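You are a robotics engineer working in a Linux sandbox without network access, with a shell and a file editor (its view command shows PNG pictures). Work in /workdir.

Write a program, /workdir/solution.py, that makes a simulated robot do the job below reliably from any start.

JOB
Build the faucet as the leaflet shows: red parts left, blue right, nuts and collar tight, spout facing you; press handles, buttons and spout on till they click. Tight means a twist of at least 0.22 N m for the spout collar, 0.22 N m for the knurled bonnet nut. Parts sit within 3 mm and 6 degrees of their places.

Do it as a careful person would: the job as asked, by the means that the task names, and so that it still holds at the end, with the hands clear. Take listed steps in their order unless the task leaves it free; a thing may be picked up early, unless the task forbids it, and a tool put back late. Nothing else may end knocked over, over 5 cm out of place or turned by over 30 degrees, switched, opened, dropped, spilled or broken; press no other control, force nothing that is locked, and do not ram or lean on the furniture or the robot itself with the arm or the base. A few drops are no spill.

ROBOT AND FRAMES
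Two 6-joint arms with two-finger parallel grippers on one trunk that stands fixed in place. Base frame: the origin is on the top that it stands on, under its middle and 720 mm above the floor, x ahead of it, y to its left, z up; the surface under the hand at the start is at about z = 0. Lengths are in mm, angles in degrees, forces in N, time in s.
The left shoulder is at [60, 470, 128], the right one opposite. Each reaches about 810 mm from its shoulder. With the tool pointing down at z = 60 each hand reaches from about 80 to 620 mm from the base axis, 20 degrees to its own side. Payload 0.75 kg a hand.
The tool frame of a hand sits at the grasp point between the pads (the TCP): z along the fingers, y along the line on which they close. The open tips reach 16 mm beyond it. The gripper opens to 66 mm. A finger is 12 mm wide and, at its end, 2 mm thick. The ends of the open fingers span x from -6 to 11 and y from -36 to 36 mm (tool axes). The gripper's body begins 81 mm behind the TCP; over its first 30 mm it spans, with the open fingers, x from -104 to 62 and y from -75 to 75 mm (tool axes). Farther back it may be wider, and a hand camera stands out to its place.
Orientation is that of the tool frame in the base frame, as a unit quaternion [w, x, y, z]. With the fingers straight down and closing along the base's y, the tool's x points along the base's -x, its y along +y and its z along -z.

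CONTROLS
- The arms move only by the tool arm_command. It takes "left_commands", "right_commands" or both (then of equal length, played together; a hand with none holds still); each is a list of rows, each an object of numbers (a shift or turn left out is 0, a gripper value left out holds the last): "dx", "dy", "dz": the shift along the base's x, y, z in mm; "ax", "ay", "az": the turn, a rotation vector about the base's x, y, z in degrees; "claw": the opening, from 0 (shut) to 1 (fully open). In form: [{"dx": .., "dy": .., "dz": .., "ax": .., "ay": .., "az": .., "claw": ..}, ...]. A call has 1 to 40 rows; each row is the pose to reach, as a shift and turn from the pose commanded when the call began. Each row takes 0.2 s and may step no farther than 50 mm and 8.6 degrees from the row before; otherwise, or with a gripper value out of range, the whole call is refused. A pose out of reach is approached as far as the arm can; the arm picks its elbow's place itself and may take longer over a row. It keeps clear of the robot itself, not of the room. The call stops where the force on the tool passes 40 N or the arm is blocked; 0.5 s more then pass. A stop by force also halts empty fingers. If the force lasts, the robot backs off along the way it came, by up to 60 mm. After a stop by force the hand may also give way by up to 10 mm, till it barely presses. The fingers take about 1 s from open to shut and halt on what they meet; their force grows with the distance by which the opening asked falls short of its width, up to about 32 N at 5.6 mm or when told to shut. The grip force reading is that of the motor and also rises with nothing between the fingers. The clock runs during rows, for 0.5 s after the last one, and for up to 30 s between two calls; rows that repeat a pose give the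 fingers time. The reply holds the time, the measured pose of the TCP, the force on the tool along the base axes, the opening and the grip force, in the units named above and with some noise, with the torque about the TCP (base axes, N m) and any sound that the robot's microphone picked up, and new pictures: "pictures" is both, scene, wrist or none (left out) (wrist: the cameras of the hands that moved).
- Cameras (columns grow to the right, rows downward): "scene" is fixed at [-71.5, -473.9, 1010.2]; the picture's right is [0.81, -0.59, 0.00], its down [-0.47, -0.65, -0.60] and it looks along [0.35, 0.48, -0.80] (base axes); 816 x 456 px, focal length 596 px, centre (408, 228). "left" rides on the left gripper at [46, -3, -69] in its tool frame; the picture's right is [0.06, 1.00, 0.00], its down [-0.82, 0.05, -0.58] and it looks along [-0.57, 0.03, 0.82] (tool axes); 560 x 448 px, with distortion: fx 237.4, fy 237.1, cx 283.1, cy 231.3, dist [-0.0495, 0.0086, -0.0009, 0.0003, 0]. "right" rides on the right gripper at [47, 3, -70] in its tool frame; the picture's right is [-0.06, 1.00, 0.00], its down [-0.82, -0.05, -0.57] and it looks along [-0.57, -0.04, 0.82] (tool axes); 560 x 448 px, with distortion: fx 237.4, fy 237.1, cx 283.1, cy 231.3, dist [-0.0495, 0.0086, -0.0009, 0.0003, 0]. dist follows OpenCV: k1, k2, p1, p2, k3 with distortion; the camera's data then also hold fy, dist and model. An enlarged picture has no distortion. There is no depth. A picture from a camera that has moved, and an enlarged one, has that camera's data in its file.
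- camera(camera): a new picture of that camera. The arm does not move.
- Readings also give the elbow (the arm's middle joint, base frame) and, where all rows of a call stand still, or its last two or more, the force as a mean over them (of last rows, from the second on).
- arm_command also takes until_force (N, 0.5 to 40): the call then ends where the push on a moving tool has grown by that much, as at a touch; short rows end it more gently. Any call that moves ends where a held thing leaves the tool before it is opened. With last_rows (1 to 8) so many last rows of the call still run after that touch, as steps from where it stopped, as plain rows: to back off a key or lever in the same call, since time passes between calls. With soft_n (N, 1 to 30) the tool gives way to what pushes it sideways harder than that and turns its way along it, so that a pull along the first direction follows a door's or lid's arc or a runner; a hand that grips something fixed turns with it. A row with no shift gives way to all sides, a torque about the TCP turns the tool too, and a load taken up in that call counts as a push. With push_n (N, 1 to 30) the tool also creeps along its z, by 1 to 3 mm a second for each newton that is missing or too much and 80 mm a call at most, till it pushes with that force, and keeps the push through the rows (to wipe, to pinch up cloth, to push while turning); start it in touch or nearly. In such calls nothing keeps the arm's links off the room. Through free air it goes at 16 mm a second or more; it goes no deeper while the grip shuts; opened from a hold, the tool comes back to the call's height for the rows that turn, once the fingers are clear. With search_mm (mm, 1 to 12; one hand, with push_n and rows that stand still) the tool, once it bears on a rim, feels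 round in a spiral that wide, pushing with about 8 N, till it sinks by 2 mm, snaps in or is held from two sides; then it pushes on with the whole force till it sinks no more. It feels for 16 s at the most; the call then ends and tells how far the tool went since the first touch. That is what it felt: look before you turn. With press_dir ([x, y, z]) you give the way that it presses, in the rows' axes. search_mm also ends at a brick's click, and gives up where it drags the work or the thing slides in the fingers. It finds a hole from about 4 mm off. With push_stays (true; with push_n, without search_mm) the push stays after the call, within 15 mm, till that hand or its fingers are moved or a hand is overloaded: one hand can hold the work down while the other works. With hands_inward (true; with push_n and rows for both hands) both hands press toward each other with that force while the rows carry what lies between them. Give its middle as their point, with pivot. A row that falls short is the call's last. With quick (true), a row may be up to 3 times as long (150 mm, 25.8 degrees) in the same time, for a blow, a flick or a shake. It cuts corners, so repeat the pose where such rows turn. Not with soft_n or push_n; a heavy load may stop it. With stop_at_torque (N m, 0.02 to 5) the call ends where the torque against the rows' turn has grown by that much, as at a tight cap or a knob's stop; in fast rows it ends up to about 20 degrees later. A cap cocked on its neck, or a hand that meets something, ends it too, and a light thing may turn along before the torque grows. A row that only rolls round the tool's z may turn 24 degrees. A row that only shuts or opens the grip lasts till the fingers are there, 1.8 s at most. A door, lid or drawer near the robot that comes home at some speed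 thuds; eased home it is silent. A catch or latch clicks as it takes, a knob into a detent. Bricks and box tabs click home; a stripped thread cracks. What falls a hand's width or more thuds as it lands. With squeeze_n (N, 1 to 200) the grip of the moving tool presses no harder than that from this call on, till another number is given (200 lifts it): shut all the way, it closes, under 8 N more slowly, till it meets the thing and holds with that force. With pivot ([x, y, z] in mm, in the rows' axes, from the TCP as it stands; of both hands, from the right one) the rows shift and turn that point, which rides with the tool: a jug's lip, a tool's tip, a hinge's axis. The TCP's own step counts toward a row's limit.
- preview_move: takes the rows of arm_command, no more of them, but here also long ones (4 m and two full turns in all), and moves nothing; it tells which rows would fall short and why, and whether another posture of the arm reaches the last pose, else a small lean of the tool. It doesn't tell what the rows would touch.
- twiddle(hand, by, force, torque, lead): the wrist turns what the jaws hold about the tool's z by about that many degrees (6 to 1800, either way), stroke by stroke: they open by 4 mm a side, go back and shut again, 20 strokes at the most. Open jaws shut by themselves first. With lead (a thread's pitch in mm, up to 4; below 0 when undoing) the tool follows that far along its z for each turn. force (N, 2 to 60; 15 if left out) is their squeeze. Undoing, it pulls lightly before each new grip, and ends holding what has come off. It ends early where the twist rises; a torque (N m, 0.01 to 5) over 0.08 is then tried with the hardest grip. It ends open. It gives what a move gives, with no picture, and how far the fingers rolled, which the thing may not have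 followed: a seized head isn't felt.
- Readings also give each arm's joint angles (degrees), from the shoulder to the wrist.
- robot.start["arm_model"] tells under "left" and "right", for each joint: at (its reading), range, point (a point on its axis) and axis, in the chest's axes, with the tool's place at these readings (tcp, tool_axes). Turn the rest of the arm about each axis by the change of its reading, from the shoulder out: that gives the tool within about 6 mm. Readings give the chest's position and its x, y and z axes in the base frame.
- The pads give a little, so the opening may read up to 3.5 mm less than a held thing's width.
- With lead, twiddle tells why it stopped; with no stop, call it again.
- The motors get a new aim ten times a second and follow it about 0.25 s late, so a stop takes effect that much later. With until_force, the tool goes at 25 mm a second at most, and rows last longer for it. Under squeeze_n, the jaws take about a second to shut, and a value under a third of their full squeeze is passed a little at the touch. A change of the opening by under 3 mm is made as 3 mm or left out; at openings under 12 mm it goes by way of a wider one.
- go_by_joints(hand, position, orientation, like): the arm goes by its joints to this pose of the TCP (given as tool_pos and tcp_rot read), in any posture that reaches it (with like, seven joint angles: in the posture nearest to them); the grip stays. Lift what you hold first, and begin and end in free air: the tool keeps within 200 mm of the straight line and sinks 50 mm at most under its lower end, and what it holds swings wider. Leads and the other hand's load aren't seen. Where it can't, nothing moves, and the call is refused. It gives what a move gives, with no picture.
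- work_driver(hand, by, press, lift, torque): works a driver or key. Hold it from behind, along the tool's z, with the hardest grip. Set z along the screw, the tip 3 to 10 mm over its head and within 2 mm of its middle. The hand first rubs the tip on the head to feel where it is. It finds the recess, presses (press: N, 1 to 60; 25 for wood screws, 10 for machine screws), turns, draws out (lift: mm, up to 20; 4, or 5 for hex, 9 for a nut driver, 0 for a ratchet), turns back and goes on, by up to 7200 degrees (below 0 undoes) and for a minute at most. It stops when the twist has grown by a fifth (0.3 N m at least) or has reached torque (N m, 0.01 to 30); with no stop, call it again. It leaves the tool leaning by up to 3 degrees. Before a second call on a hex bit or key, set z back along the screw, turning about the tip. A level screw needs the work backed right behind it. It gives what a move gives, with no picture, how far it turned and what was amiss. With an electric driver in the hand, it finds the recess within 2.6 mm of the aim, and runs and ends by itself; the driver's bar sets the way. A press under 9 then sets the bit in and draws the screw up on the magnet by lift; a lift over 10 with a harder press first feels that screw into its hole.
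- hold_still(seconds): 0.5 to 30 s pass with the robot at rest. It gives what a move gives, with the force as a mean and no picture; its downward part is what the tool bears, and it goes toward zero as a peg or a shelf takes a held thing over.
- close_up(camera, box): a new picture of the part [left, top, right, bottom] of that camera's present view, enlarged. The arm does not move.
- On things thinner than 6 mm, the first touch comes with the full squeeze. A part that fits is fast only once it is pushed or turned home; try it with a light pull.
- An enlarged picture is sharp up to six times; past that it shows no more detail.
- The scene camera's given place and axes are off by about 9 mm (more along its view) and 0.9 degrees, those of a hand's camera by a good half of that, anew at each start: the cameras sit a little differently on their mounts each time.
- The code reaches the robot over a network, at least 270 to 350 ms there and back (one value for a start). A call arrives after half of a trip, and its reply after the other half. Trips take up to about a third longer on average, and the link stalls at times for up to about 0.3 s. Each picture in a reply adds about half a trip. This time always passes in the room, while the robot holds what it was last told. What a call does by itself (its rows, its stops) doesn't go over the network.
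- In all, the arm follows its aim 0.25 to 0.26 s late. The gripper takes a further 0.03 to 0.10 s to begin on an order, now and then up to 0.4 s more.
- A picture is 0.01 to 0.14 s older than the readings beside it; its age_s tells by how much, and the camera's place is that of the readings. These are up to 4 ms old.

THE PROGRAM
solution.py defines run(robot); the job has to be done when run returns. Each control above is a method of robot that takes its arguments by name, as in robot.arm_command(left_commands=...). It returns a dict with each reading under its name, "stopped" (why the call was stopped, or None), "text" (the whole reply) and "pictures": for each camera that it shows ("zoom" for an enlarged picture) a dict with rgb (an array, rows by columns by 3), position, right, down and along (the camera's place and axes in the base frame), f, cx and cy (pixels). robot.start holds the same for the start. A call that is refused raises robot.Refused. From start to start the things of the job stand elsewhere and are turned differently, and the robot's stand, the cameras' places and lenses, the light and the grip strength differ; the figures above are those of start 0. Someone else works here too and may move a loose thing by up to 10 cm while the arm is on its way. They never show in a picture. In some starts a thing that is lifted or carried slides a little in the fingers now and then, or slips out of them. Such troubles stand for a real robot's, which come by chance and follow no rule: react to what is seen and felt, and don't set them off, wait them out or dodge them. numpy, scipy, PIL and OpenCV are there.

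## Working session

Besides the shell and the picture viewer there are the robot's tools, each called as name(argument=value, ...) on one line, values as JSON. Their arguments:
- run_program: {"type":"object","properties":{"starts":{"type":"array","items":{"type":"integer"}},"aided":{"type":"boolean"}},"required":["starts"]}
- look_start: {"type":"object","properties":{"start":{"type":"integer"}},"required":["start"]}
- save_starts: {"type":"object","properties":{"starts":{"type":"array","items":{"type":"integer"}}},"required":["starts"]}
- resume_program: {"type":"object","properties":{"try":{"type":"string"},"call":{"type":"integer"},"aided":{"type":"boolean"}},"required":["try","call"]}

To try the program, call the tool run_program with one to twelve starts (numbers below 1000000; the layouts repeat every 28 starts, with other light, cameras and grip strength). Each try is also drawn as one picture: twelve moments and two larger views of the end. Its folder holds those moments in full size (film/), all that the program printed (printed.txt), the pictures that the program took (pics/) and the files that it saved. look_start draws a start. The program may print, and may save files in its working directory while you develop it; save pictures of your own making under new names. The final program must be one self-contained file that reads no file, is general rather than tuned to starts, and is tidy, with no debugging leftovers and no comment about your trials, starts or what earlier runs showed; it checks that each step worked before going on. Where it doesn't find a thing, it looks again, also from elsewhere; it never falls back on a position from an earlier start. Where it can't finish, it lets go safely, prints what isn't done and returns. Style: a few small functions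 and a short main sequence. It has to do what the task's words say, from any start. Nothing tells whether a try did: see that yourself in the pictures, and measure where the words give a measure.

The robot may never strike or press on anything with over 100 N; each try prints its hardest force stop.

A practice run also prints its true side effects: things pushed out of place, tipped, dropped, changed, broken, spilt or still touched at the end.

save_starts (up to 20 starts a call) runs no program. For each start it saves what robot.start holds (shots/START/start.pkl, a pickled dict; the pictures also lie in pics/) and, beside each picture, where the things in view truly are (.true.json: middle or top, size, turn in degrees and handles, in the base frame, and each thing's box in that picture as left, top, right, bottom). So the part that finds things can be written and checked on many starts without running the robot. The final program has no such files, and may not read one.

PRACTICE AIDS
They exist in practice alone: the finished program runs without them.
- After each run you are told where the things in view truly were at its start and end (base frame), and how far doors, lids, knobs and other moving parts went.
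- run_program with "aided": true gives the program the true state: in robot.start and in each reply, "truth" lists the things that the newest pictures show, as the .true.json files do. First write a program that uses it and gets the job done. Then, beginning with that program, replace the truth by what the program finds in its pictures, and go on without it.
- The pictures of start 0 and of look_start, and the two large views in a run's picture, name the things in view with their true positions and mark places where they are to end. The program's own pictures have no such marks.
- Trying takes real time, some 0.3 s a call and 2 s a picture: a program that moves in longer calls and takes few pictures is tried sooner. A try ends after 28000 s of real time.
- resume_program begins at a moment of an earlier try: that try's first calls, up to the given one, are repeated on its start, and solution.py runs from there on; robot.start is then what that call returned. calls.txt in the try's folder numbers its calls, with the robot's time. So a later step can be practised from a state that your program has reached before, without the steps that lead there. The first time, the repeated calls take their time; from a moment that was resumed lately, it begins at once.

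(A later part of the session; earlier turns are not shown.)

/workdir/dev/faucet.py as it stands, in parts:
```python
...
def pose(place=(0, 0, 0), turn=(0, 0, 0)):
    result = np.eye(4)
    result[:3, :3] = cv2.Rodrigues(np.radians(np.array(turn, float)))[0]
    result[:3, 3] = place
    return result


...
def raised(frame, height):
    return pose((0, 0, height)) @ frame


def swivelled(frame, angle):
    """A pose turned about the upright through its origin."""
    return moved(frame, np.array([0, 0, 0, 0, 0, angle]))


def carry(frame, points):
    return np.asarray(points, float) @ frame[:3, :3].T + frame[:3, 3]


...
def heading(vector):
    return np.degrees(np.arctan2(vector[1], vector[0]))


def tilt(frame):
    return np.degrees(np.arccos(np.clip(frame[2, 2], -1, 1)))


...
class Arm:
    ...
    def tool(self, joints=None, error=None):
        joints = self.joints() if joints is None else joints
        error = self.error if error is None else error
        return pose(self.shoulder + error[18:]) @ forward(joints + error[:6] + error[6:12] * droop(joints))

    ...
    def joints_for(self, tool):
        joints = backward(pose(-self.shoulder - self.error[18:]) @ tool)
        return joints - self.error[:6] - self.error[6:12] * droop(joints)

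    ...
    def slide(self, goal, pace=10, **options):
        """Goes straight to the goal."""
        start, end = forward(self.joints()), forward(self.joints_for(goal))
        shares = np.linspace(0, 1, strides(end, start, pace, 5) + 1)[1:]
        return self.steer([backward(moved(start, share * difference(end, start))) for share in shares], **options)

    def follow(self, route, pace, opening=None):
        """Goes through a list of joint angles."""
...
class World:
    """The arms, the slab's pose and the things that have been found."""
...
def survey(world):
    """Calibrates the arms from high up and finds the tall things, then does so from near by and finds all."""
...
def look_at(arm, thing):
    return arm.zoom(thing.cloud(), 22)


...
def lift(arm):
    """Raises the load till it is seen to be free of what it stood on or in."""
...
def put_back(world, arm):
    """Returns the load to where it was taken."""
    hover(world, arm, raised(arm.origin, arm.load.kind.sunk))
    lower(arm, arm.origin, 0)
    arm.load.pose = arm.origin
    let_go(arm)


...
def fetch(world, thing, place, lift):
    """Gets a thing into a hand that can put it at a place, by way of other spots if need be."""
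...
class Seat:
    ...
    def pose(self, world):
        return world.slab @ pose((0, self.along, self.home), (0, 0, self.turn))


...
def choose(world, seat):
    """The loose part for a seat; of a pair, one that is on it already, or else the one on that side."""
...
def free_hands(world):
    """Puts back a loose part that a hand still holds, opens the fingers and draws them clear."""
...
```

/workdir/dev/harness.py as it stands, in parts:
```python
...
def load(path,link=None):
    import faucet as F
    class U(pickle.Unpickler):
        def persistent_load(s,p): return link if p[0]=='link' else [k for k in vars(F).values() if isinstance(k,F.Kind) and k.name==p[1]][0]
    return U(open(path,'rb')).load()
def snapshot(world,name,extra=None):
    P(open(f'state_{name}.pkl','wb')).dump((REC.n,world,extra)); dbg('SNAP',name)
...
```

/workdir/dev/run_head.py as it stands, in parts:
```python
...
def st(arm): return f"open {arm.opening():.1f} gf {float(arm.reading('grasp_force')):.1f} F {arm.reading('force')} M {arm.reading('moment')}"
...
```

View /workdir/out/s.jpg

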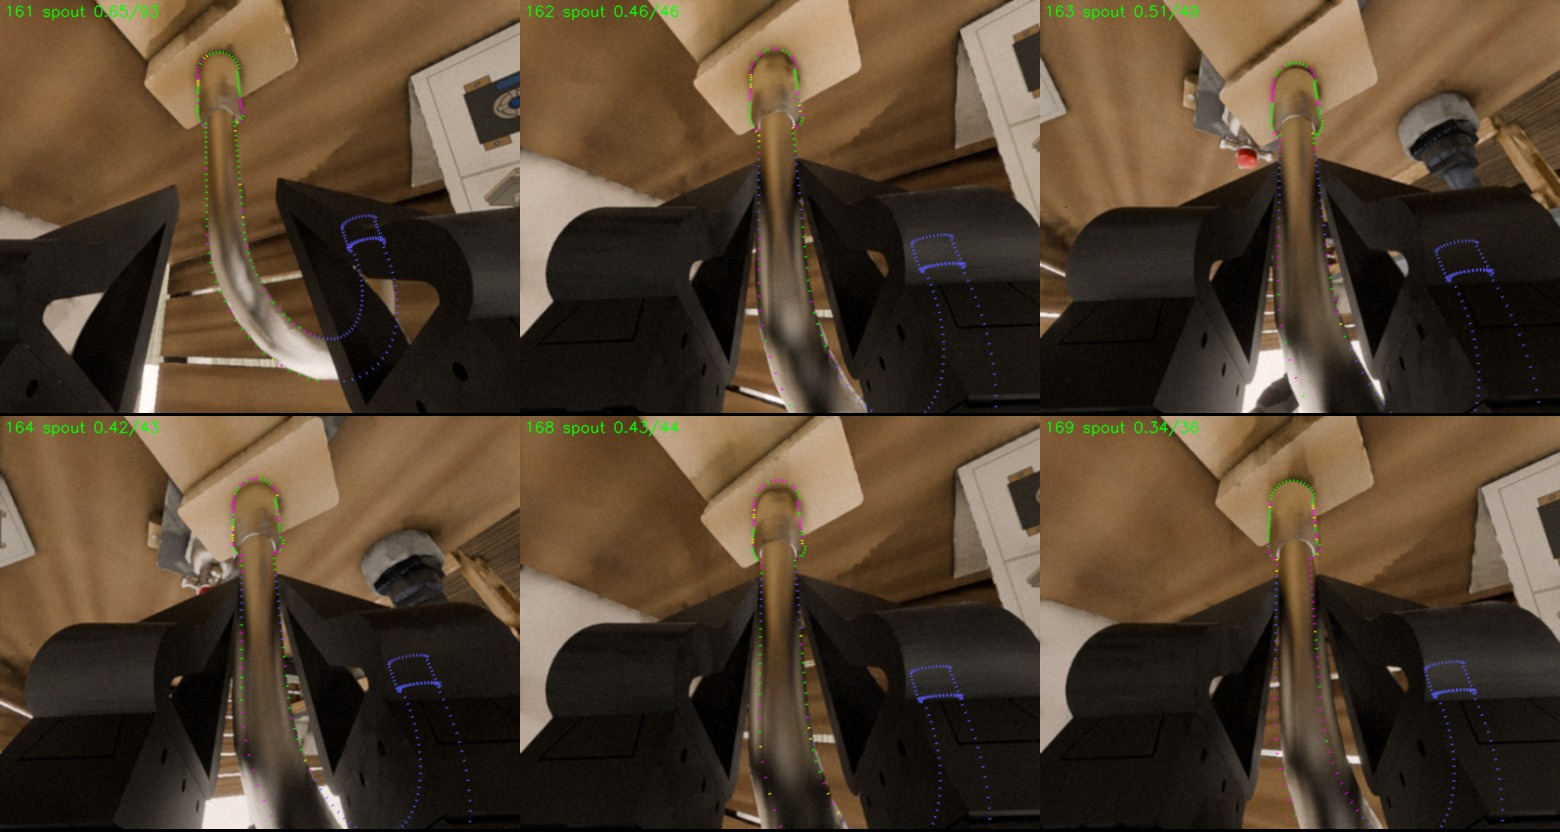

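```bash
cd /workdir && sp(){ n=$(grep -n "SNAP 11" runs/$1/dbg.txt | cut -d: -f1); tail -n +$n runs/$1/dbg.txt | grep -E "PLAN|TOOK|load spout|57\.\]|LOWER|PRINT|snap" | cut -c1-180 | head -$2; }; for s in 39 42 45 46 47 48 49; do echo == $s; sp 036_start$s 9; done; for s in 35 40 44; do echo == $s; sp 035_start$s 7; done
```

```text
== 39
[768 1757s] PLAN spout [ 384.63 -446.12    9.83] right True cost 1.6 lean 0 [ 241.59 -190.04   61.  ] tilts 2>0 0.2s
[783 1784s]   TOOK spout open 17.2 gf 32.5 F [4.1 0.1 9.4] M [-0.09  0.38  0.04] [  2.  -5. 107.   2.  80.  84.]
[784 1787s]       slide [ 0.  0. 57.] miss [-0.43  0.11  1.05  0.03 -0.    0.06] F [ 1.8 -0.5 -7.2] {}
[785 1787s]    load spout change [-0.25  0.7  -0.35 -0.05 -0.12  0.  ] vs nominal [-0.2   0.12 -1.71 -0.21  0.09  0.2 ] open 17.2 gf 33.1 F [ 1.8 -0.5 -7.2] M [-0.03 -0.24  0.  ]
[788 1800s]    load spout change [12.45 -0.14  0.1   0.19  4.71  0.  ] vs nominal [12.25 -0.02 -1.61 -0.01  4.79  0.21] open 17.2 gf 32.9 F [6.  9.4 2.8] M [-0.14  0.14  0.03]
[791 1806s]   LOWER from [ 0.31 -0.03 32.73 -0.18 -0.13 -0.01] [  55.   -3.   90.    4.   99. -123.]
[797 1814s]   LOWER to [-0.54  0.23  2.19 -0.05  0.18 -0.01] 
[799 1819s]    press 20 {} 2s went [ 0.54 -1.32 -1.01  0.5  -0.35 -0.16] open 17.2 gf 33.5 F [-0.6 -0.8 22.6] M [-0.38  0.13  0.03] {'heard': 'snap'}
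== 42
[895 2108s] PLAN spout [ 449.96 -322.67   10.49] right False cost 8.1 lean 0 [ 449.96 -322.67   10.49] tilts 2>2 0.4s
[904 2126s]   TOOK spout open 17.1 gf 33.5 F [11.7  2.7  2.6] M [0.01 0.34 0.  ] [19. 11. 87.  1. 81. 99.]
[912 2143s] PLAN spout [ 449.36 -323.86   11.15] right True cost 4.4 lean 30 [284.26 -38.1   61.  ] tilts 1>0 0.1s
[924 2163s]   TOOK spout open 17.1 gf 33.2 F [-1.   0.7  4.3] M [-0.14  0.16 -0.19] [ 33.   5. 108. -32.  57.  75.]
[925 2166s]       slide [ 0.  0. 57.] miss [-1.2   0.27 -4.94  0.31  0.84 -0.46] F [  2.7   1.5 -10.6] {}
[926 2166s]    load spout change [-9.62  1.23  3.57 -0.39 -3.03  0.3 ] vs nominal [-9.96  1.05  2.78 -0.25 -3.05  0.77] open 17.1 gf 33.0 F [  2.7   1.5 -10.6] M [ 0.09 -0.37  0.14
[929 2176s]    load spout change [-2.74 -0.8   3.44  0.74  2.45 -0.47] vs nominal [-12.7    0.25   6.22   0.49  -0.6    0.28] open 17.1 gf 32.9 F [8.3 9.1 4.9] M [0.   0.25 0.14]
[938 2190s]   LOWER from [-6.13  8.17 39.61  1.19  0.78  0.24] [ 50.  16.  76.  29.  79. -74.]
[944 2210s]    load spout change [-1.02  0.11 -5.22 -0.11  1.34  0.08] vs nominal [-13.72   0.36   1.     0.39   0.74   0.36] open 17.1 gf 33.0 F [ 1.5 -0.3  9.1] M [-0.22  0.2   0
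== 45
[797 1882s] PLAN spout [ 406.82 -442.23    9.3 ] right True cost 1.9 lean 0 [ 287.59 -188.58   61.  ] tilts 2>0 0.1s
[806 1900s]   TOOK spout open 17.1 gf 33.1 F [ 2.5 -1.   6. ] M [-0.11  0.28  0.01] [  2.  -1. 103.   1.  80.  92.]
[807 1903s]       slide [ 0.  0. 57.] miss [ 0.1   1.14 -2.11  0.32  0.21  0.24] F [-0.3  0.7 -8.3] {}
[808 1903s]    load spout change [10.9   0.38  1.2   0.11  4.07 -0.07] vs nominal [11.21  0.23  0.35 -0.05  4.16 -0.24] open 17.1 gf 33.0 F [-0.3  0.7 -8.3] M [ 0.06 -0.31  0.01]
[811 1918s]    load spout change [ 0.89 -0.06 -1.41  0.03  0.43  0.  ] vs nominal [12.1   0.17 -1.06 -0.02  4.59 -0.24] open 17.1 gf 32.8 F [7.9 9.2 4.2] M [-0.14  0.14  0.03]
[814 1923s]   LOWER from [ 0.11  0.36 32.82 -0.1  -0.11  0.27] [  49.    2.   83.    3.   99. -130.]
[819 1930s]   LOWER to [ 0.62 -0.27  2.64  0.04 -0.23 -0.38] 
[821 1935s]    press 20 {} 2s went [ 2.41  0.49 -1.37  1.08 -1.19 -0.31] open 17.4 gf 33.0 F [ 4.3  4.7 22.8] M [-0.46  0.17 -0.03] {'heard': 'snap'}
== 46
[753 1723s] PLAN spout [ 387.96 -566.36    9.13] right True cost 1.8 lean 0 [ 288.36 -238.1    61.  ] tilts 1>0 0.1s
[762 1741s]   TOOK spout open 17.1 gf 32.9 F [ 2.4 -0.8  4. ] M [0.03 0.23 0.01] [-19.  -2. 104.   2.  79.  86.]
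[763 1744s]       slide [ 0.  0. 57.] miss [-0.17  0.52 -0.7   0.25  0.03 -0.01] F [ 2.7  0.3 -9.1] {}
[764 1744s]    load spout change [0. 0. 0. 0. 0. 0.] vs nominal [-0.09 -0.99 -1.53 -0.09 -0.02 -0.13] open 17.3 gf 32.8 F [ 2.7  0.3 -9.1] M [-0.02 -0.44 -0.02]
[767 1758s]    load spout change [0. 0. 0. 0. 0. 0.] vs nominal [-0.09 -0.99 -1.53 -0.09 -0.02 -0.13] open 17.5 gf 33.1 F [5.9 3.1 7.5] M [-0.36  0.29 -0.08]
[776 1773s]   LOWER from [-4.43  4.47 35.4   1.09  0.23  1.5 ] [  45.   -8.   94.    2.   94. -137.]
[781 1797s]   LOWER to [ 5.02  0.34 21.94  0.8  -0.19 -1.45] 
[786 1806s] PRINT Trying again: the spout is not on its seat.
[823 1910s] PRINT Trying again: the spout was not found.
== 47
[721 1661s] PLAN spout [ 397.78 -325.04   10.3 ] right False cost 7.7 lean 0 [ 397.78 -325.04   10.3 ] tilts 2>2 1.1s
[730 1679s]   TOOK spout open 17.0 gf 32.6 F [6.9 2.9 0.2] M [-0.06  0.13  0.02] [ 21.   1. 100.   2.  80. 112.]
[738 1696s] PLAN spout [ 398.2  -326.2    10.92] right True cost 4.5 lean 30 [288.29 -37.25  61.  ] tilts 1>0 0.1s
[747 1712s]   TOOK spout open 17.0 gf 32.5 F [-0.3  1.3  5.1] M [-0.12  0.2  -0.19] [ 37.  -1. 115. -32.  62.  83.]
[748 1715s]       slide [ 0.  0. 57.] miss [-0.94  0.18 -4.49  0.33  0.24 -0.37] F [  2.7   0.5 -11.5] {}
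[749 1715s]    load spout change [-12.89   0.15   6.34  -0.29  -6.11   0.16] vs nominal [-12.35   0.86   5.74  -0.44  -6.14   0.28] open 17.0 gf 33.1 F [  2.7   0.5 -11.5] M [ 0.07
[752 1726s]    load spout change [-7.2   0.41  1.61 -0.21 -5.29  0.22] vs nominal [-19.55   1.27   7.35  -0.66 -11.43   0.48] open 17.0 gf 32.9 F [11.5 14.9 -1. ] M [-0.08  0.22  0
[761 1739s]   LOWER from [-8.98  6.95 43.22  1.45  0.2   0.95] [ 56.  19.  68.  18.  86. -66.]
[767 1763s]    load spout change [ 2.28  1.72 -1.29 -0.52  3.42  0.13] vs nominal [-17.26   2.99   6.06  -1.15  -8.01   0.68] open 17.3 gf 33.0 F [ 4.  10.1 11.5] M [0.01 0.22 0.11
== 48
[814 1904s] PLAN spout [ 366.04 -133.25   10.68] left True cost 12.0 lean 64 [232.79 112.75  61.  ] tilts 2>0 0.8s
[825 1928s]   TOOK spout open 17.3 gf 26.0 F [-0.9  5.   1.3] M [-0.06  0.23 -0.04] [-75.  46.  59.  66.  46. -88.]
[826 1931s]       slide [ 0.  0. 57.] miss [ -0.42   1.98 -21.96   2.37   0.88   0.55] F [  4.  -12.7 -14.5] {}
[827 1931s]    load spout change [-5.51  1.43  8.54 -0.54 -5.05  0.81] vs nominal [-5.67  2.5   6.45 -0.74 -5.14  0.83] open 17.3 gf 26.0 F [  4.  -12.7 -14.5] M [-0.03 -0.29 -0.23
[829 1934s]    load spout change [-3.52  0.56  4.37  0.11 -2.75  0.45] vs nominal [-9.18  3.07 10.82 -0.62 -7.89  1.25] open 17.3 gf 26.2 F [  6.6 -22.2 -14.8] M [-0.02 -0.21 -0.24
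[830 1937s] PRINT Trying again: the left arm was stopped: stopped in row 4 (left hand): the force on the tool passed its limit at 40 N (the readings are from after the stop); the c
[832 1938s]    load spout change [-2.09  0.28  2.91 -0.28 -1.9  -0.01] vs nominal [-11.28   3.35  13.74  -0.92  -9.79   1.25] open 17.3 gf 26.4 F [ 0.7 -1.3 -0.5] M [0.22 0.1  0.15
[835 1942s]    load spout change [-6.54  0.89  8.63 -0.24 -5.44  0.51] vs nominal [-17.81   4.24  22.37  -1.18 -15.23   1.73] open 17.5 gf 26.1 F [  5.7 -18.4 -11.2] M [ 0.02 -0.31
[844 1956s]   LOWER from [ 0.86  1.77 27.44  0.56  0.15 -0.03] [-72.  49.  39.  36.  60. -59.]
== 49
[706 1662s] PLAN spout [ 396.88 -310.48    7.31] right False cost 7.8 lean 0 [ 396.88 -310.48    7.31] tilts 1>1 0.4s
[715 1681s]   TOOK spout open 17.2 gf 33.0 F [ 5.8  1.9 -0.3] M [ 0.13  0.08 -0.01] [ 23.   3.  98.   3.  77. 116.]
[723 1697s] PLAN spout [ 398.3  -310.9     9.46] right True cost 4.4 lean 30 [278.98 -40.19  61.  ] tilts 1>0 0.3s
[732 1713s]   TOOK spout open 17.2 gf 33.2 F [-3.7 -2.1  1.7] M [ 0.15 -0.12  0.08] [ 39.   0. 114. -30.  58.  85.]
[733 1716s]       slide [ 0.  0. 57.] miss [-0.29 -0.24 -0.23  0.05  0.15 -0.34] F [ 1.1  0.9 -8.5] {}
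[734 1716s]    load spout change [ 3.15 -0.83  2.35 -0.33  0.99  0.09] vs nominal [ 3.22  0.96  1.48 -0.4   0.82  0.02] open 17.2 gf 33.2 F [ 1.1  0.9 -8.5] M [ 0.08 -0.17  0.15]
[737 1727s]    load spout change [-2.23  0.24 -3.27 -0.4  -0.01  0.38] vs nominal [ 0.99  1.2  -1.79 -0.81  0.81  0.4 ] open 17.2 gf 32.7 F [10.1 12.2  3.2] M [-0.21 -0.02  0.1 ]
[740 1732s]   LOWER from [ 0.45 -0.13 31.65 -0.06  0.18 -0.1 ] [ 51.  14.  80.  31.  73. -71.]
[745 1740s]   LOWER to [-0.99  0.36  2.15  0.3   0.02  0.49] 
== 35
[769 1753s] PLAN spout [ 401.17 -212.61    8.65] right False cost 11.0 lean 0 [ 401.17 -212.61    8.65] tilts 2>2 0.5s
[778 1772s]   TOOK spout open 17.2 gf 30.5 F [-1.5  0.2  4.9] M [-0.2   0.1   0.02] [ 34.  13.  84.   6.  82. 122.]
[786 1790s] PLAN spout [ 397.4  -216.98    7.86] right True cost 6.2 lean 40 [282.55  54.67  61.  ] tilts 3>0 0.4s
[795 1808s]   TOOK spout open 17.2 gf 30.7 F [ 6.   7.4 -0.3] M [ 0.11 -0.01  0.08] [ 51.  24.  83. -31.  90. 112.]
[796 1810s]       slide [ 0.  0. 57.] miss [ 0.22 -0.53 -3.07 -0.22  0.24 -0.08] F [ 1.3  1.8 -7.3] {}
[797 1810s]    load spout change [ 1.64 -0.55  3.76 -0.13  1.07  0.25] vs nominal [ 1.85 -0.72  4.06  0.03  1.03  0.3 ] open 17.2 gf 30.8 F [ 1.3  1.8 -7.3] M [0.22 0.1  0.07]
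[800 1823s]    load spout change [-0.94  0.96 -4.35 -0.05 -1.62  0.32] vs nominal [ 0.91  0.24 -0.29 -0.03 -0.59  0.61] open 17.2 gf 31.0 F [ 9.1 15.   1.8] M [-0.11 -0.07  0.08]
== 40
[903 2056s] PLAN spout [ 447.68 -393.66   11.54] right True cost 2.5 lean 0 [ 280.51 -140.01   61.  ] tilts 2>0 0.1s
[916 2080s]   TOOK spout open 17.1 gf 33.2 F [5.9 0.7 0.3] M [ 0.1  -0.07  0.  ] [10.  7. 92.  1. 79. 90.]
[917 2082s]       slide [ 0.  0. 57.] miss [ 0.46  0.52 -2.46  0.17  0.23  0.1 ] F [ 1.8  0.3 -7.6] {}
[918 2082s]    load spout change [-0.52  0.28  2.75 -0.33 -0.52 -0.21] vs nominal [-3.02 -0.17  3.58  0.07 -0.5   0.02] open 17.1 gf 33.1 F [ 1.8  0.3 -7.6] M [ 0.04 -0.24  0.01]
[921 2096s]    load spout change [12.98  0.03 -0.91 -0.01  5.11  0.04] vs nominal [ 9.96 -0.15  2.67  0.05  4.6   0.05] open 17.1 gf 32.3 F [ 7.5 11.9  4.3] M [-0.15  0.09  0.  ]
[927 2106s]   LOWER from [-0.05  0.52 32.95  0.08  0.17  0.18] [  54.   10.   72.    3.  100. -124.]
[932 2113s]   LOWER to [-0.89  0.21  2.63  0.25  0.09 -0.26] 
== 44
[698 1618s] PLAN spout [ 358.98 -359.24   10.74] right False cost 7.3 lean 0 [ 358.98 -359.24   10.74] tilts 2>2 0.4s
[707 1636s]   TOOK spout open 17.1 gf 33.0 F [2.6 0.  5.3] M [-0.16  0.23  0.01] [ 19.  -7. 110.  -1.  79. 106.]
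[715 1653s] PLAN spout [ 358.66 -359.91   10.78] right True cost 4.4 lean 30 [288.05 -87.24  61.  ] tilts 2>0 0.1s
[724 1668s]   TOOK spout open 17.1 gf 32.7 F [1.6 2.4 5.3] M [-0.11  0.34 -0.17] [ 38. -10. 125. -35.  61.  81.]
[725 1671s]       slide [ 0.  0. 57.] miss [-0.51  0.33  2.53  0.78 -0.08 -0.24] F [ 1.4  1.5 -6.9] {}
[726 1671s]    load spout change [ 0.63  0.24 -0.19 -0.15  0.75  0.28] vs nominal [ 1.41  1.1  -1.1  -0.37  0.75  1.03] open 17.1 gf 33.3 F [ 1.4  1.5 -6.9] M [ 0.01 -0.18  0.17]
[729 1682s]    load spout change [ 0.17 -0.16 -0.49  0.04 -0.   -0.15] vs nominal [ 1.58  0.93 -1.59 -0.33  0.74  0.88] open 17.1 gf 33.3 F [9.7 9.5 0.9] M [-0.3  -0.06  0.07]
```

```bash
cd /workdir && cat dev/harness.py; cat dev/stub.py; python3 - <<'E'
import json,glob
for s in (0,1,2,3,15):
    f=glob.glob(f'shots/{s}/pics/*scene*.true.json')[0]
    for t in json.load(open(f)) if isinstance(json.load(open(f)),list) else json.load(open(f))['things']:
        if 'spout' in t['name'] and 'collar' not in t['name'] or 'block' in t['name']: print(s,t)
E
```

```text
"""Logging harness (development only)."""
import sys, pickle, time, builtins, traceback, copy, os
import numpy as np
np.set_printoptions(precision=2,suppress=True,linewidth=190)
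OUT=None
class Rec:
    def __init__(s,robot,n0=0):
        s._r=robot; s.n=n0; s.start=robot.start; s.Refused=robot.Refused; s.log=[]; s.truth={}; s.t=0; s.lastpic=None
    def __getattr__(s,name):
        f=getattr(s._r,name)
        def g(**kw):
            s.n+=1; r=f(**kw); s.t=r.get('time',s.t)
            s.log.append((s.n,name,kw,{k:v for k,v in r.items() if k!='pictures'}))
            if r.get('stopped'): dbg('  STOP',name,r['stopped'])
            return r
        return g
VERBOSE=[0]; REC=None; VIEWS=[]; TAG=['']
def dbg(*a): print(f'[{REC.n if REC else 0} {REC.t if REC else 0:.0f}s]',*a,file=OUT)
def attach(F,robot,n0=0):
    global REC,OUT
    OUT=open('dbg.txt','a',buffering=1)
    REC=Rec(robot,n0)
    old=F.Arm.view
    def view(s,picture,masked=True,joints=None):
        v=old(s,picture,masked,joints)
        if masked and joints is None:
            import cv2
            os.makedirs('v',exist_ok=True); i=len(VIEWS)
            meta=dict(i=i,n=REC.n,tag=TAG[0],side=s.side,joints=s.joints(),tool=s.tool(),error=s.error.copy(),opening=s.opening(),eye=v.eye,truth=REC.log[-1][3].get('truth'),pic={k:x for k,x in picture.items() if k!='rgb'})
            cv2.imwrite(f'v/{i}.png',picture['rgb'][...,::-1]); VIEWS.append(meta); v.index=i
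        return v
    F.Arm.view=view
    oldfit=F.Fit.__init__
    def fit(s,view,model,guess,*a,**k):
        oldfit(s,view,model,guess,*a,**k)
        if VERBOSE[0]: dbg('   fit v',getattr(view,'index','-'),getattr(model,'__name__',''),'share %.2f'%s.share,s.count,'at',s.pose[:3,3],'moved',F.difference(s.pose,guess))
    F.Fit.__init__=fit
    return REC
class P(pickle.Pickler):
    def persistent_id(s,o):
        import faucet as F
        if isinstance(o,F.Kind): return ('kind',o.name)
        if isinstance(o,F.Link): return ('link','')
def load(path,link=None):
    import faucet as F
    class U(pickle.Unpickler):
        def persistent_load(s,p): return link if p[0]=='link' else [k for k in vars(F).values() if isinstance(k,F.Kind) and k.name==p[1]][0]
    return U(open(path,'rb')).load()
def snapshot(world,name,extra=None):
    P(open(f'state_{name}.pkl','wb')).dump((REC.n,world,extra)); dbg('SNAP',name)
def restore(run,name,robot):
    import faucet as F, glob
    n,world,extra=load(glob.glob('/workdir/runs/%03d_start%s'%(int(str(run).split(':')[0]),(str(run)+':*').split(':')[1]))[0]+f'/state_{name}.pkl',F.Link(robot)); REC.n=n
    for a in world.arms: a.slack=getattr(a,"slack",np.zeros(6)); a.load=getattr(a,"load",None)
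    return world,extra
def finish():
    pickle.dump(REC.log,open('log.pkl','wb')); pickle.dump(VIEWS,open('views.pkl','wb'))
import faucet as F, numpy as np, glob, json, os
from faucet import *
NAMES={'faucet deck plate':PLATE,'spout collar':COLLAR,'knurled bonnet nut':NUT,'handle dome':DOME,'cross handle':HANDLE,'red valve cartridge':RED_CARTRIDGE,'blue valve cartridge':BLUE_CARTRIDGE,'red index button':RED_BUTTON,'blue index button':BLUE_BUTTON,'gooseneck spout':SPOUT,'faucet parts block':BLOCK,'leaflet':LEAFLET}
def things_from(truths):
    out=[]
    for t in truths:
        k=NAMES.get(t['name']); c=np.array(t['centre'])
        if k is None: continue
        T=pose((c[0],c[1],t['foot_top_z'][0]),(0,0,t['yaw'] if k.spins or k in(BLOCK,LEAFLET,SPOUT) else 0))
        if k is LEAFLET: T=T@about('z',90)@pose((-96,0,0))
        if k is BLOCK: T=T@about('z',90)
        if k is SPOUT: T=T@about('z',-90)@pose((-55,0,0))
        if not any(o.kind is k and norm(o.pose[:2,3]-T[:2,3])<15 for o in out): out.append(Thing(k,T))
    return out
def all_truth(R): return [t for l in R.log for t in (l[3].get('truth') or [])]+list(R.start.get('truth') or [])
def show(R,word):
    tr=R.close_up(camera='scene',box=[0,0,816,456]).get('truth') or []
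    return [(t['name'],t['centre'],t['yaw'],t['tilt'],t['foot_top_z']) for t in tr if word in t['name']]
0 {'name': 'gooseneck spout', 'centre': [318.0, -328.0, 120.0], 'size': [28.0, 135.0, 217.0], 'yaw': -31.0, 'tilt': 2, 'foot_top_z': [10.0, 230.0], 'box': [535, 341, 586, 436]}
0 {'name': 'faucet parts block', 'centre': [275.0, -236.0, 20.0], 'size': [100.0, 220.0, 39.0], 'yaw': -121.0, 'tilt': 0, 'foot_top_z': [0.0, 39.0], 'box': [425, 353, 564, 427]}
1 {'name': 'gooseneck spout', 'centre': [391.0, -453.0, 120.0], 'size': [28.0, 135.0, 217.0], 'yaw': -4.0, 'tilt': 2, 'foot_top_z': [10.0, 230.0], 'box': [398, 67, 422, 140]}
1 {'name': 'faucet parts block', 'centre': [310.0, -391.0, 20.0], 'size': [100.0, 220.0, 39.0], 'yaw': -94.0, 'tilt': 0, 'foot_top_z': [0.0, 39.0], 'box': [388, 130, 467, 173]}
2 {'name': 'gooseneck spout', 'centre': [387.0, -282.0, 120.0], 'size': [28.0, 135.0, 217.0], 'yaw': 9.0, 'tilt': 2, 'foot_top_z': [10.0, 230.0], 'box': [449, 86, 480, 163]}
2 {'name': 'faucet parts block', 'centre': [294.0, -241.0, 20.0], 'size': [100.0, 220.0, 39.0], 'yaw': -81.0, 'tilt': 0, 'foot_top_z': [0.0, 39.0], 'box': [437, 149, 528, 206]}
3 {'name': 'gooseneck spout', 'centre': [434.0, -593.0, 120.0], 'size': [28.0, 135.0, 217.0], 'yaw': 2.0, 'tilt': 2, 'foot_top_z': [10.0, 230.0], 'box': [521, 261, 586, 311]}
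3 {'name': 'faucet parts block', 'centre': [347.0, -540.0, 20.0], 'size': [100.0, 220.0, 39.0], 'yaw': -88.0, 'tilt': 0, 'foot_top_z': [0.0, 39.0], 'box': [458, 271, 548, 359]}
15 {'name': 'gooseneck spout', 'centre': [392.0, -372.0, 120.0], 'size': [28.0, 135.0, 217.0], 'yaw': -4.0, 'tilt': 2, 'foot_top_z': [10.0, 230.0], 'box': [457, 148, 485, 195]}
15 {'name': 'faucet parts block', 'centre': [311.0, -311.0, 20.0], 'size': [100.0, 220.0, 39.0], 'yaw': -94.0, 'tilt': 0, 'foot_top_z': [0.0, 39.0], 'box': [447, 187, 498, 229]}
```

```bash
cd /workdir && cat > /tmp/body.py <<'E'
def block_truth():
    c=[t for t in (H.REC.log[-1][3].get('truth') or []) if 'block' in t['name']]
    return [(t['centre'],t['yaw'],t['tilt'],t['foot_top_z']) for t in c]
def upright(T):
    return pose(carry(T,(0,0,15))-(0,0,15),(0,0,heading(T[:,0])))
def m_straight(arm,T):
    arm.slide(upright(T)@inv(arm.hold),2)
    arm.slide(raised(upright(T),34)@inv(arm.hold),2)
def m_twist(arm,T,amp=15,step=2.5):
    U=upright(T); hs=np.arange(0,35,step)
    arm.slide(U@inv(arm.hold),2)
    route=[]
    for i,(h0,h1) in enumerate(zip(hs,hs[1:])):
        s=(-1)**i
        for t in np.linspace(0,1,6)[1:]:
            route.append(arm.joints_for(swivelled(raised(U,h0+(h1-h0)*t),amp*s*(2*t-1))@inv(arm.hold)))
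    route.append(arm.joints_for(raised(U,36)@inv(arm.hold)))
    arm.follow(route,10)
def m_raw(arm,T):
    arm.slide(raised(arm.tool(),34),6)
def main(R):
    w=World(R); survey(w); H.snapshot(w,'surveyed')
    seat=SEATS[-1]
    for i,m in enumerate([m_straight,m_twist]*5):
      try:
        thing=choose(w,seat)
        move=fetch(w,thing,seat.pose(w),57); arm=move.arm
        look_at(arm,thing); dbg('TRIAL',i,m.__name__,'lean %.0f'%(180-tilt(move.grip.tool)),'before',block_truth())
        m(arm,thing.pose); look_at(arm,thing); dbg('   RESULT at 34',block_truth(),st(arm))
        lift(arm); dbg('   RESULT at 57',block_truth(),st(arm))
        put_back(w,arm); arm.tried=[]
      except Trouble as t:
        dbg('PRINT',t); free_hands(w)
E
dev/mk
```

```text
(no output)
```

run_program(starts=[43,46,47,42], aided=true)

```text
start 43: the program ran to its end; ended at 1202 s after 496 calls; force stops 0; side effects: fc spout is still touched; picture: runs/037_start43/film.png
truly, at the start (base frame, mm): faucet deck plate middle [415.0, 38.0, 6.0], turned 99.0 degrees; red valve cartridge middle [143.0, -348.0, 33.0], turned -149.0 degrees; handle dome middle [99.0, 156.0, 16.0], turned 137.0 degrees; blue valve cartridge middle [169.0, -102.0, 33.0], turned 127.0 degrees; handle dome middle [497.0, 397.0, 16.0], turned 119.0 degrees; spout collar middle [454.0, 253.0, 14.0], turned 34.0 degrees; knurled bonnet nut middle [297.0, 423.0, 10.0], turned 137.0 degrees; cross handle middle [366.0, -495.0, 17.0], turned 13.0 degrees; red index button middle [149.0, -150.0, 9.0], turned 112.0 degrees; knurled bonnet nut middle [287.0, 267.0, 10.0], turned 38.0 degrees; cross handle middle [496.0, -304.0, 17.0], turned 65.0 degrees; blue index button middle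 [403.0, -187.0, 9.0], turned -42.0 degrees; gooseneck spout middle [392.0, -372.0, 120.0], turned -4.0 degrees; faucet parts block middle [311.0, -310.0, 20.0], turned -94.0 degrees; leaflet middle [609.0, 11.0, 133.0], turned -90.0 degrees
truly, at the end (base frame, mm): faucet deck plate middle [415.0, 38.0, 6.0], turned 99.0 degrees; red valve cartridge middle [143.0, -348.0, 33.0], turned -149.0 degrees; handle dome middle [99.0, 156.0, 16.0], turned 137.0 degrees; blue valve cartridge middle [169.0, -102.0, 33.0], turned 127.0 degrees; handle dome middle [497.0, 397.0, 16.0], turned 119.0 degrees; spout collar middle [454.0, 253.0, 14.0], turned 34.0 degrees; knurled bonnet nut middle [297.0, 423.0, 10.0], turned 137.0 degrees; cross handle middle [366.0, -495.0, 17.0], turned 13.0 degrees; red index button middle [149.0, -150.0, 9.0], turned 112.0 degrees; knurled bonnet nut middle [287.0, 267.0, 10.0], turned 38.0 degrees; cross handle middle [496.0, -304.0, 17.0], turned 65.0 degrees; blue index button middle [403.0, -187.0, 9.0], turned -42.0 degrees; gooseneck spout middle [378.0, -253.0, 147.0], turned -169.0 degrees; faucet parts block middle [298.0, -303.0, 20.0], turned -93.0 degrees; leaflet middle [609.0, 11.0, 133.0], turned -90.0 degrees

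start 46: the program ran to its end; ended at 413 s after 127 calls; force stops 0; side effects: none; picture: runs/037_start46/film.png
truly, at the start (base frame, mm): faucet deck plate middle [278.0, 60.0, 6.0], turned -134.0 degrees; red valve cartridge middle [331.0, -434.0, 33.0], turned -46.0 degrees; handle dome middle [452.0, -96.0, 16.0], turned 48.0 degrees; blue valve cartridge middle [192.0, -379.0, 33.0], turned 49.0 degrees; handle dome middle [463.0, 188.0, 16.0], turned 114.0 degrees; spout collar middle [473.0, 79.0, 14.0], turned -36.0 degrees; knurled bonnet nut middle [217.0, 275.0, 10.0], turned -168.0 degrees; cross handle middle [172.0, -729.0, 17.0], turned -145.0 degrees; red index button middle [387.0, -304.0, 9.0], turned -35.0 degrees; knurled bonnet nut middle [292.0, 224.0, 10.0], turned 170.0 degrees; cross handle middle [453.0, -393.0, 17.0], turned -118.0 degrees; gooseneck spout middle [368.0, -622.0, 120.0], turned -16.0 degrees; leaflet middle [613.0, -249.0, 133.0], turned -88.0 degrees; faucet parts block middle [302.0, -544.0, 20.0], turned -106.0 degrees
truly, at the end (base frame, mm): faucet deck plate middle [278.0, 60.0, 6.0], turned -134.0 degrees; red valve cartridge middle [331.0, -434.0, 33.0], turned -46.0 degrees; handle dome middle [452.0, -96.0, 16.0], turned 48.0 degrees; blue valve cartridge middle [192.0, -379.0, 33.0], turned 49.0 degrees; handle dome middle [463.0, 188.0, 16.0], turned 114.0 degrees; spout collar middle [473.0, 79.0, 14.0], turned -36.0 degrees; knurled bonnet nut middle [217.0, 275.0, 10.0], turned -168.0 degrees; cross handle middle [172.0, -729.0, 17.0], turned -145.0 degrees; red index button middle [387.0, -304.0, 9.0], turned -35.0 degrees; knurled bonnet nut middle [292.0, 224.0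, 10.0], turned 170.0 degrees; cross handle middle [453.0, -393.0, 17.0], turned -118.0 degrees; blue index button middle [147.0, -568.0, 9.0], turned -152.0 degrees; gooseneck spout middle [351.0, -566.0, 30.0], turned -82.0 degrees; faucet parts block middle [302.0, -545.0, 20.0], turned -106.0 degrees

start 47: the program ran to its end; ended at 1046 s after 397 calls; force stops 0; side effects: fc spout is still touched; picture: runs/037_start47/film.png
truly, at the start (base frame, mm): faucet deck plate middle [415.0, 82.0, 6.0], turned 95.0 degrees; red valve cartridge middle [257.0, -504.0, 33.0], turned 8.0 degrees; handle dome middle [506.0, 318.0, 16.0], turned 155.0 degrees; blue valve cartridge middle [446.0, -238.0, 33.0], turned -106.0 degrees; handle dome middle [101.0, 150.0, 16.0], turned -180.0 degrees; spout collar middle [385.0, 280.0, 14.0], turned -18.0 degrees; knurled bonnet nut middle [312.0, 324.0, 10.0], turned -164.0 degrees; cross handle middle [94.0, -119.0, 17.0], turned -88.0 degrees; red index button middle [145.0, -306.0, 9.0], turned -70.0 degrees; knurled bonnet nut middle [244.0, 442.0, 10.0], turned -96.0 degrees; cross handle middle [537.0, -296.0, 17.0], turned -123.0 degrees; gooseneck spout middle [390.0, -385.0, 120.0], turned -2.0 degrees; faucet parts block middle [306.0, -327.0, 20.0], turned -91.0 degrees; leaflet middle [600.0, 5.0, 133.0], turned -96.0 degrees
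truly, at the end (base frame, mm): faucet deck plate middle [415.0, 82.0, 6.0], turned 95.0 degrees; red valve cartridge middle [257.0, -504.0, 33.0], turned 8.0 degrees; handle dome middle [506.0, 318.0, 16.0], turned 155.0 degrees; blue valve cartridge middle [446.0, -238.0, 33.0], turned -106.0 degrees; handle dome middle [101.0, 150.0, 16.0], turned -180.0 degrees; spout collar middle [385.0, 280.0, 14.0], turned -18.0 degrees; knurled bonnet nut middle [312.0, 324.0, 10.0], turned -164.0 degrees; cross handle middle [94.0, -119.0, 17.0], turned -88.0 degrees; red index button middle [145.0, -306.0, 9.0], turned -70.0 degrees; knurled bonnet nut middle [244.0, 442.0, 10.0], turned -96.0 degrees; cross handle middle [537.0, -296.0, 17.0], turned -123.0 degrees; blue index button middle [459.0, -411.0, 9.0], turned -163.0 degrees; gooseneck spout middle [333.0, -302.0, 145.0], turned -140.0 degrees; faucet parts block middle [287.0, -338.0, 20.0], turned -92.0 degrees; leaflet middle [600.0, 5.0, 133.0], turned -96.0 degrees

start 42: the program ran to its end; ended at 713 s after 247 calls; force stops 0; side effects: fc spout is still touched; picture: runs/037_start42/film.png
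truly, at the start (base frame, mm): faucet deck plate middle [436.0, 73.0, 6.0], turned -89.0 degrees; red valve cartridge middle [189.0, -147.0, 33.0], turned -155.0 degrees; handle dome middle [466.0, 437.0, 16.0], turned 172.0 degrees; blue valve cartridge middle [155.0, -200.0, 33.0], turned 2.0 degrees; handle dome middle [34.0, 298.0, 16.0], turned 25.0 degrees; spout collar middle [257.0, 240.0, 14.0], turned 32.0 degrees; knurled bonnet nut middle [206.0, 378.0, 10.0], turned -102.0 degrees; cross handle middle [383.0, -549.0, 17.0], turned 4.0 degrees; red index button middle [417.0, 25.0, 21.0], turned -132.0 degrees; knurled bonnet nut middle [395.0, 313.0, 10.0], turned 61.0 degrees; cross handle middle [441.0, -152.0, 17.0], turned 50.0 degrees; blue index button middle [261.0, -235.0, 9.0], turned -143.0 degrees; gooseneck spout middle [459.0, -380.0, 120.0], turned 10.0 degrees; faucet parts block middle [366.0, -339.0, 20.0], turned -80.0 degrees; leaflet middle [625.0, -116.0, 133.0], turned -91.0 degrees
truly, at the end (base frame, mm): faucet deck plate middle [436.0, 73.0, 6.0], turned -89.0 degrees; red valve cartridge middle [189.0, -147.0, 33.0], turned -155.0 degrees; blue valve cartridge middle [155.0, -200.0, 33.0], turned 2.0 degrees; handle dome middle [34.0, 298.0, 16.0], turned 25.0 degrees; spout collar middle [257.0, 240.0, 14.0], turned 32.0 degrees; knurled bonnet nut middle [206.0, 378.0, 10.0], turned -102.0 degrees; cross handle middle [383.0, -549.0, 17.0], turned 4.0 degrees; red index button middle [417.0, 25.0, 21.0], turned -132.0 degrees; knurled bonnet nut middle [395.0, 313.0, 10.0], turned 61.0 degrees; cross handle middle [441.0, -152.0, 17.0], turned 50.0 degrees; gooseneck spout middle [438.0, -262.0, 136.0], turned -174.0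 degrees; faucet parts block middle [364.0, -344.0, 20.0], turned -79.0 degrees; leaflet middle [625.0, -116.0, 133.0], turned -91.0 degrees
```

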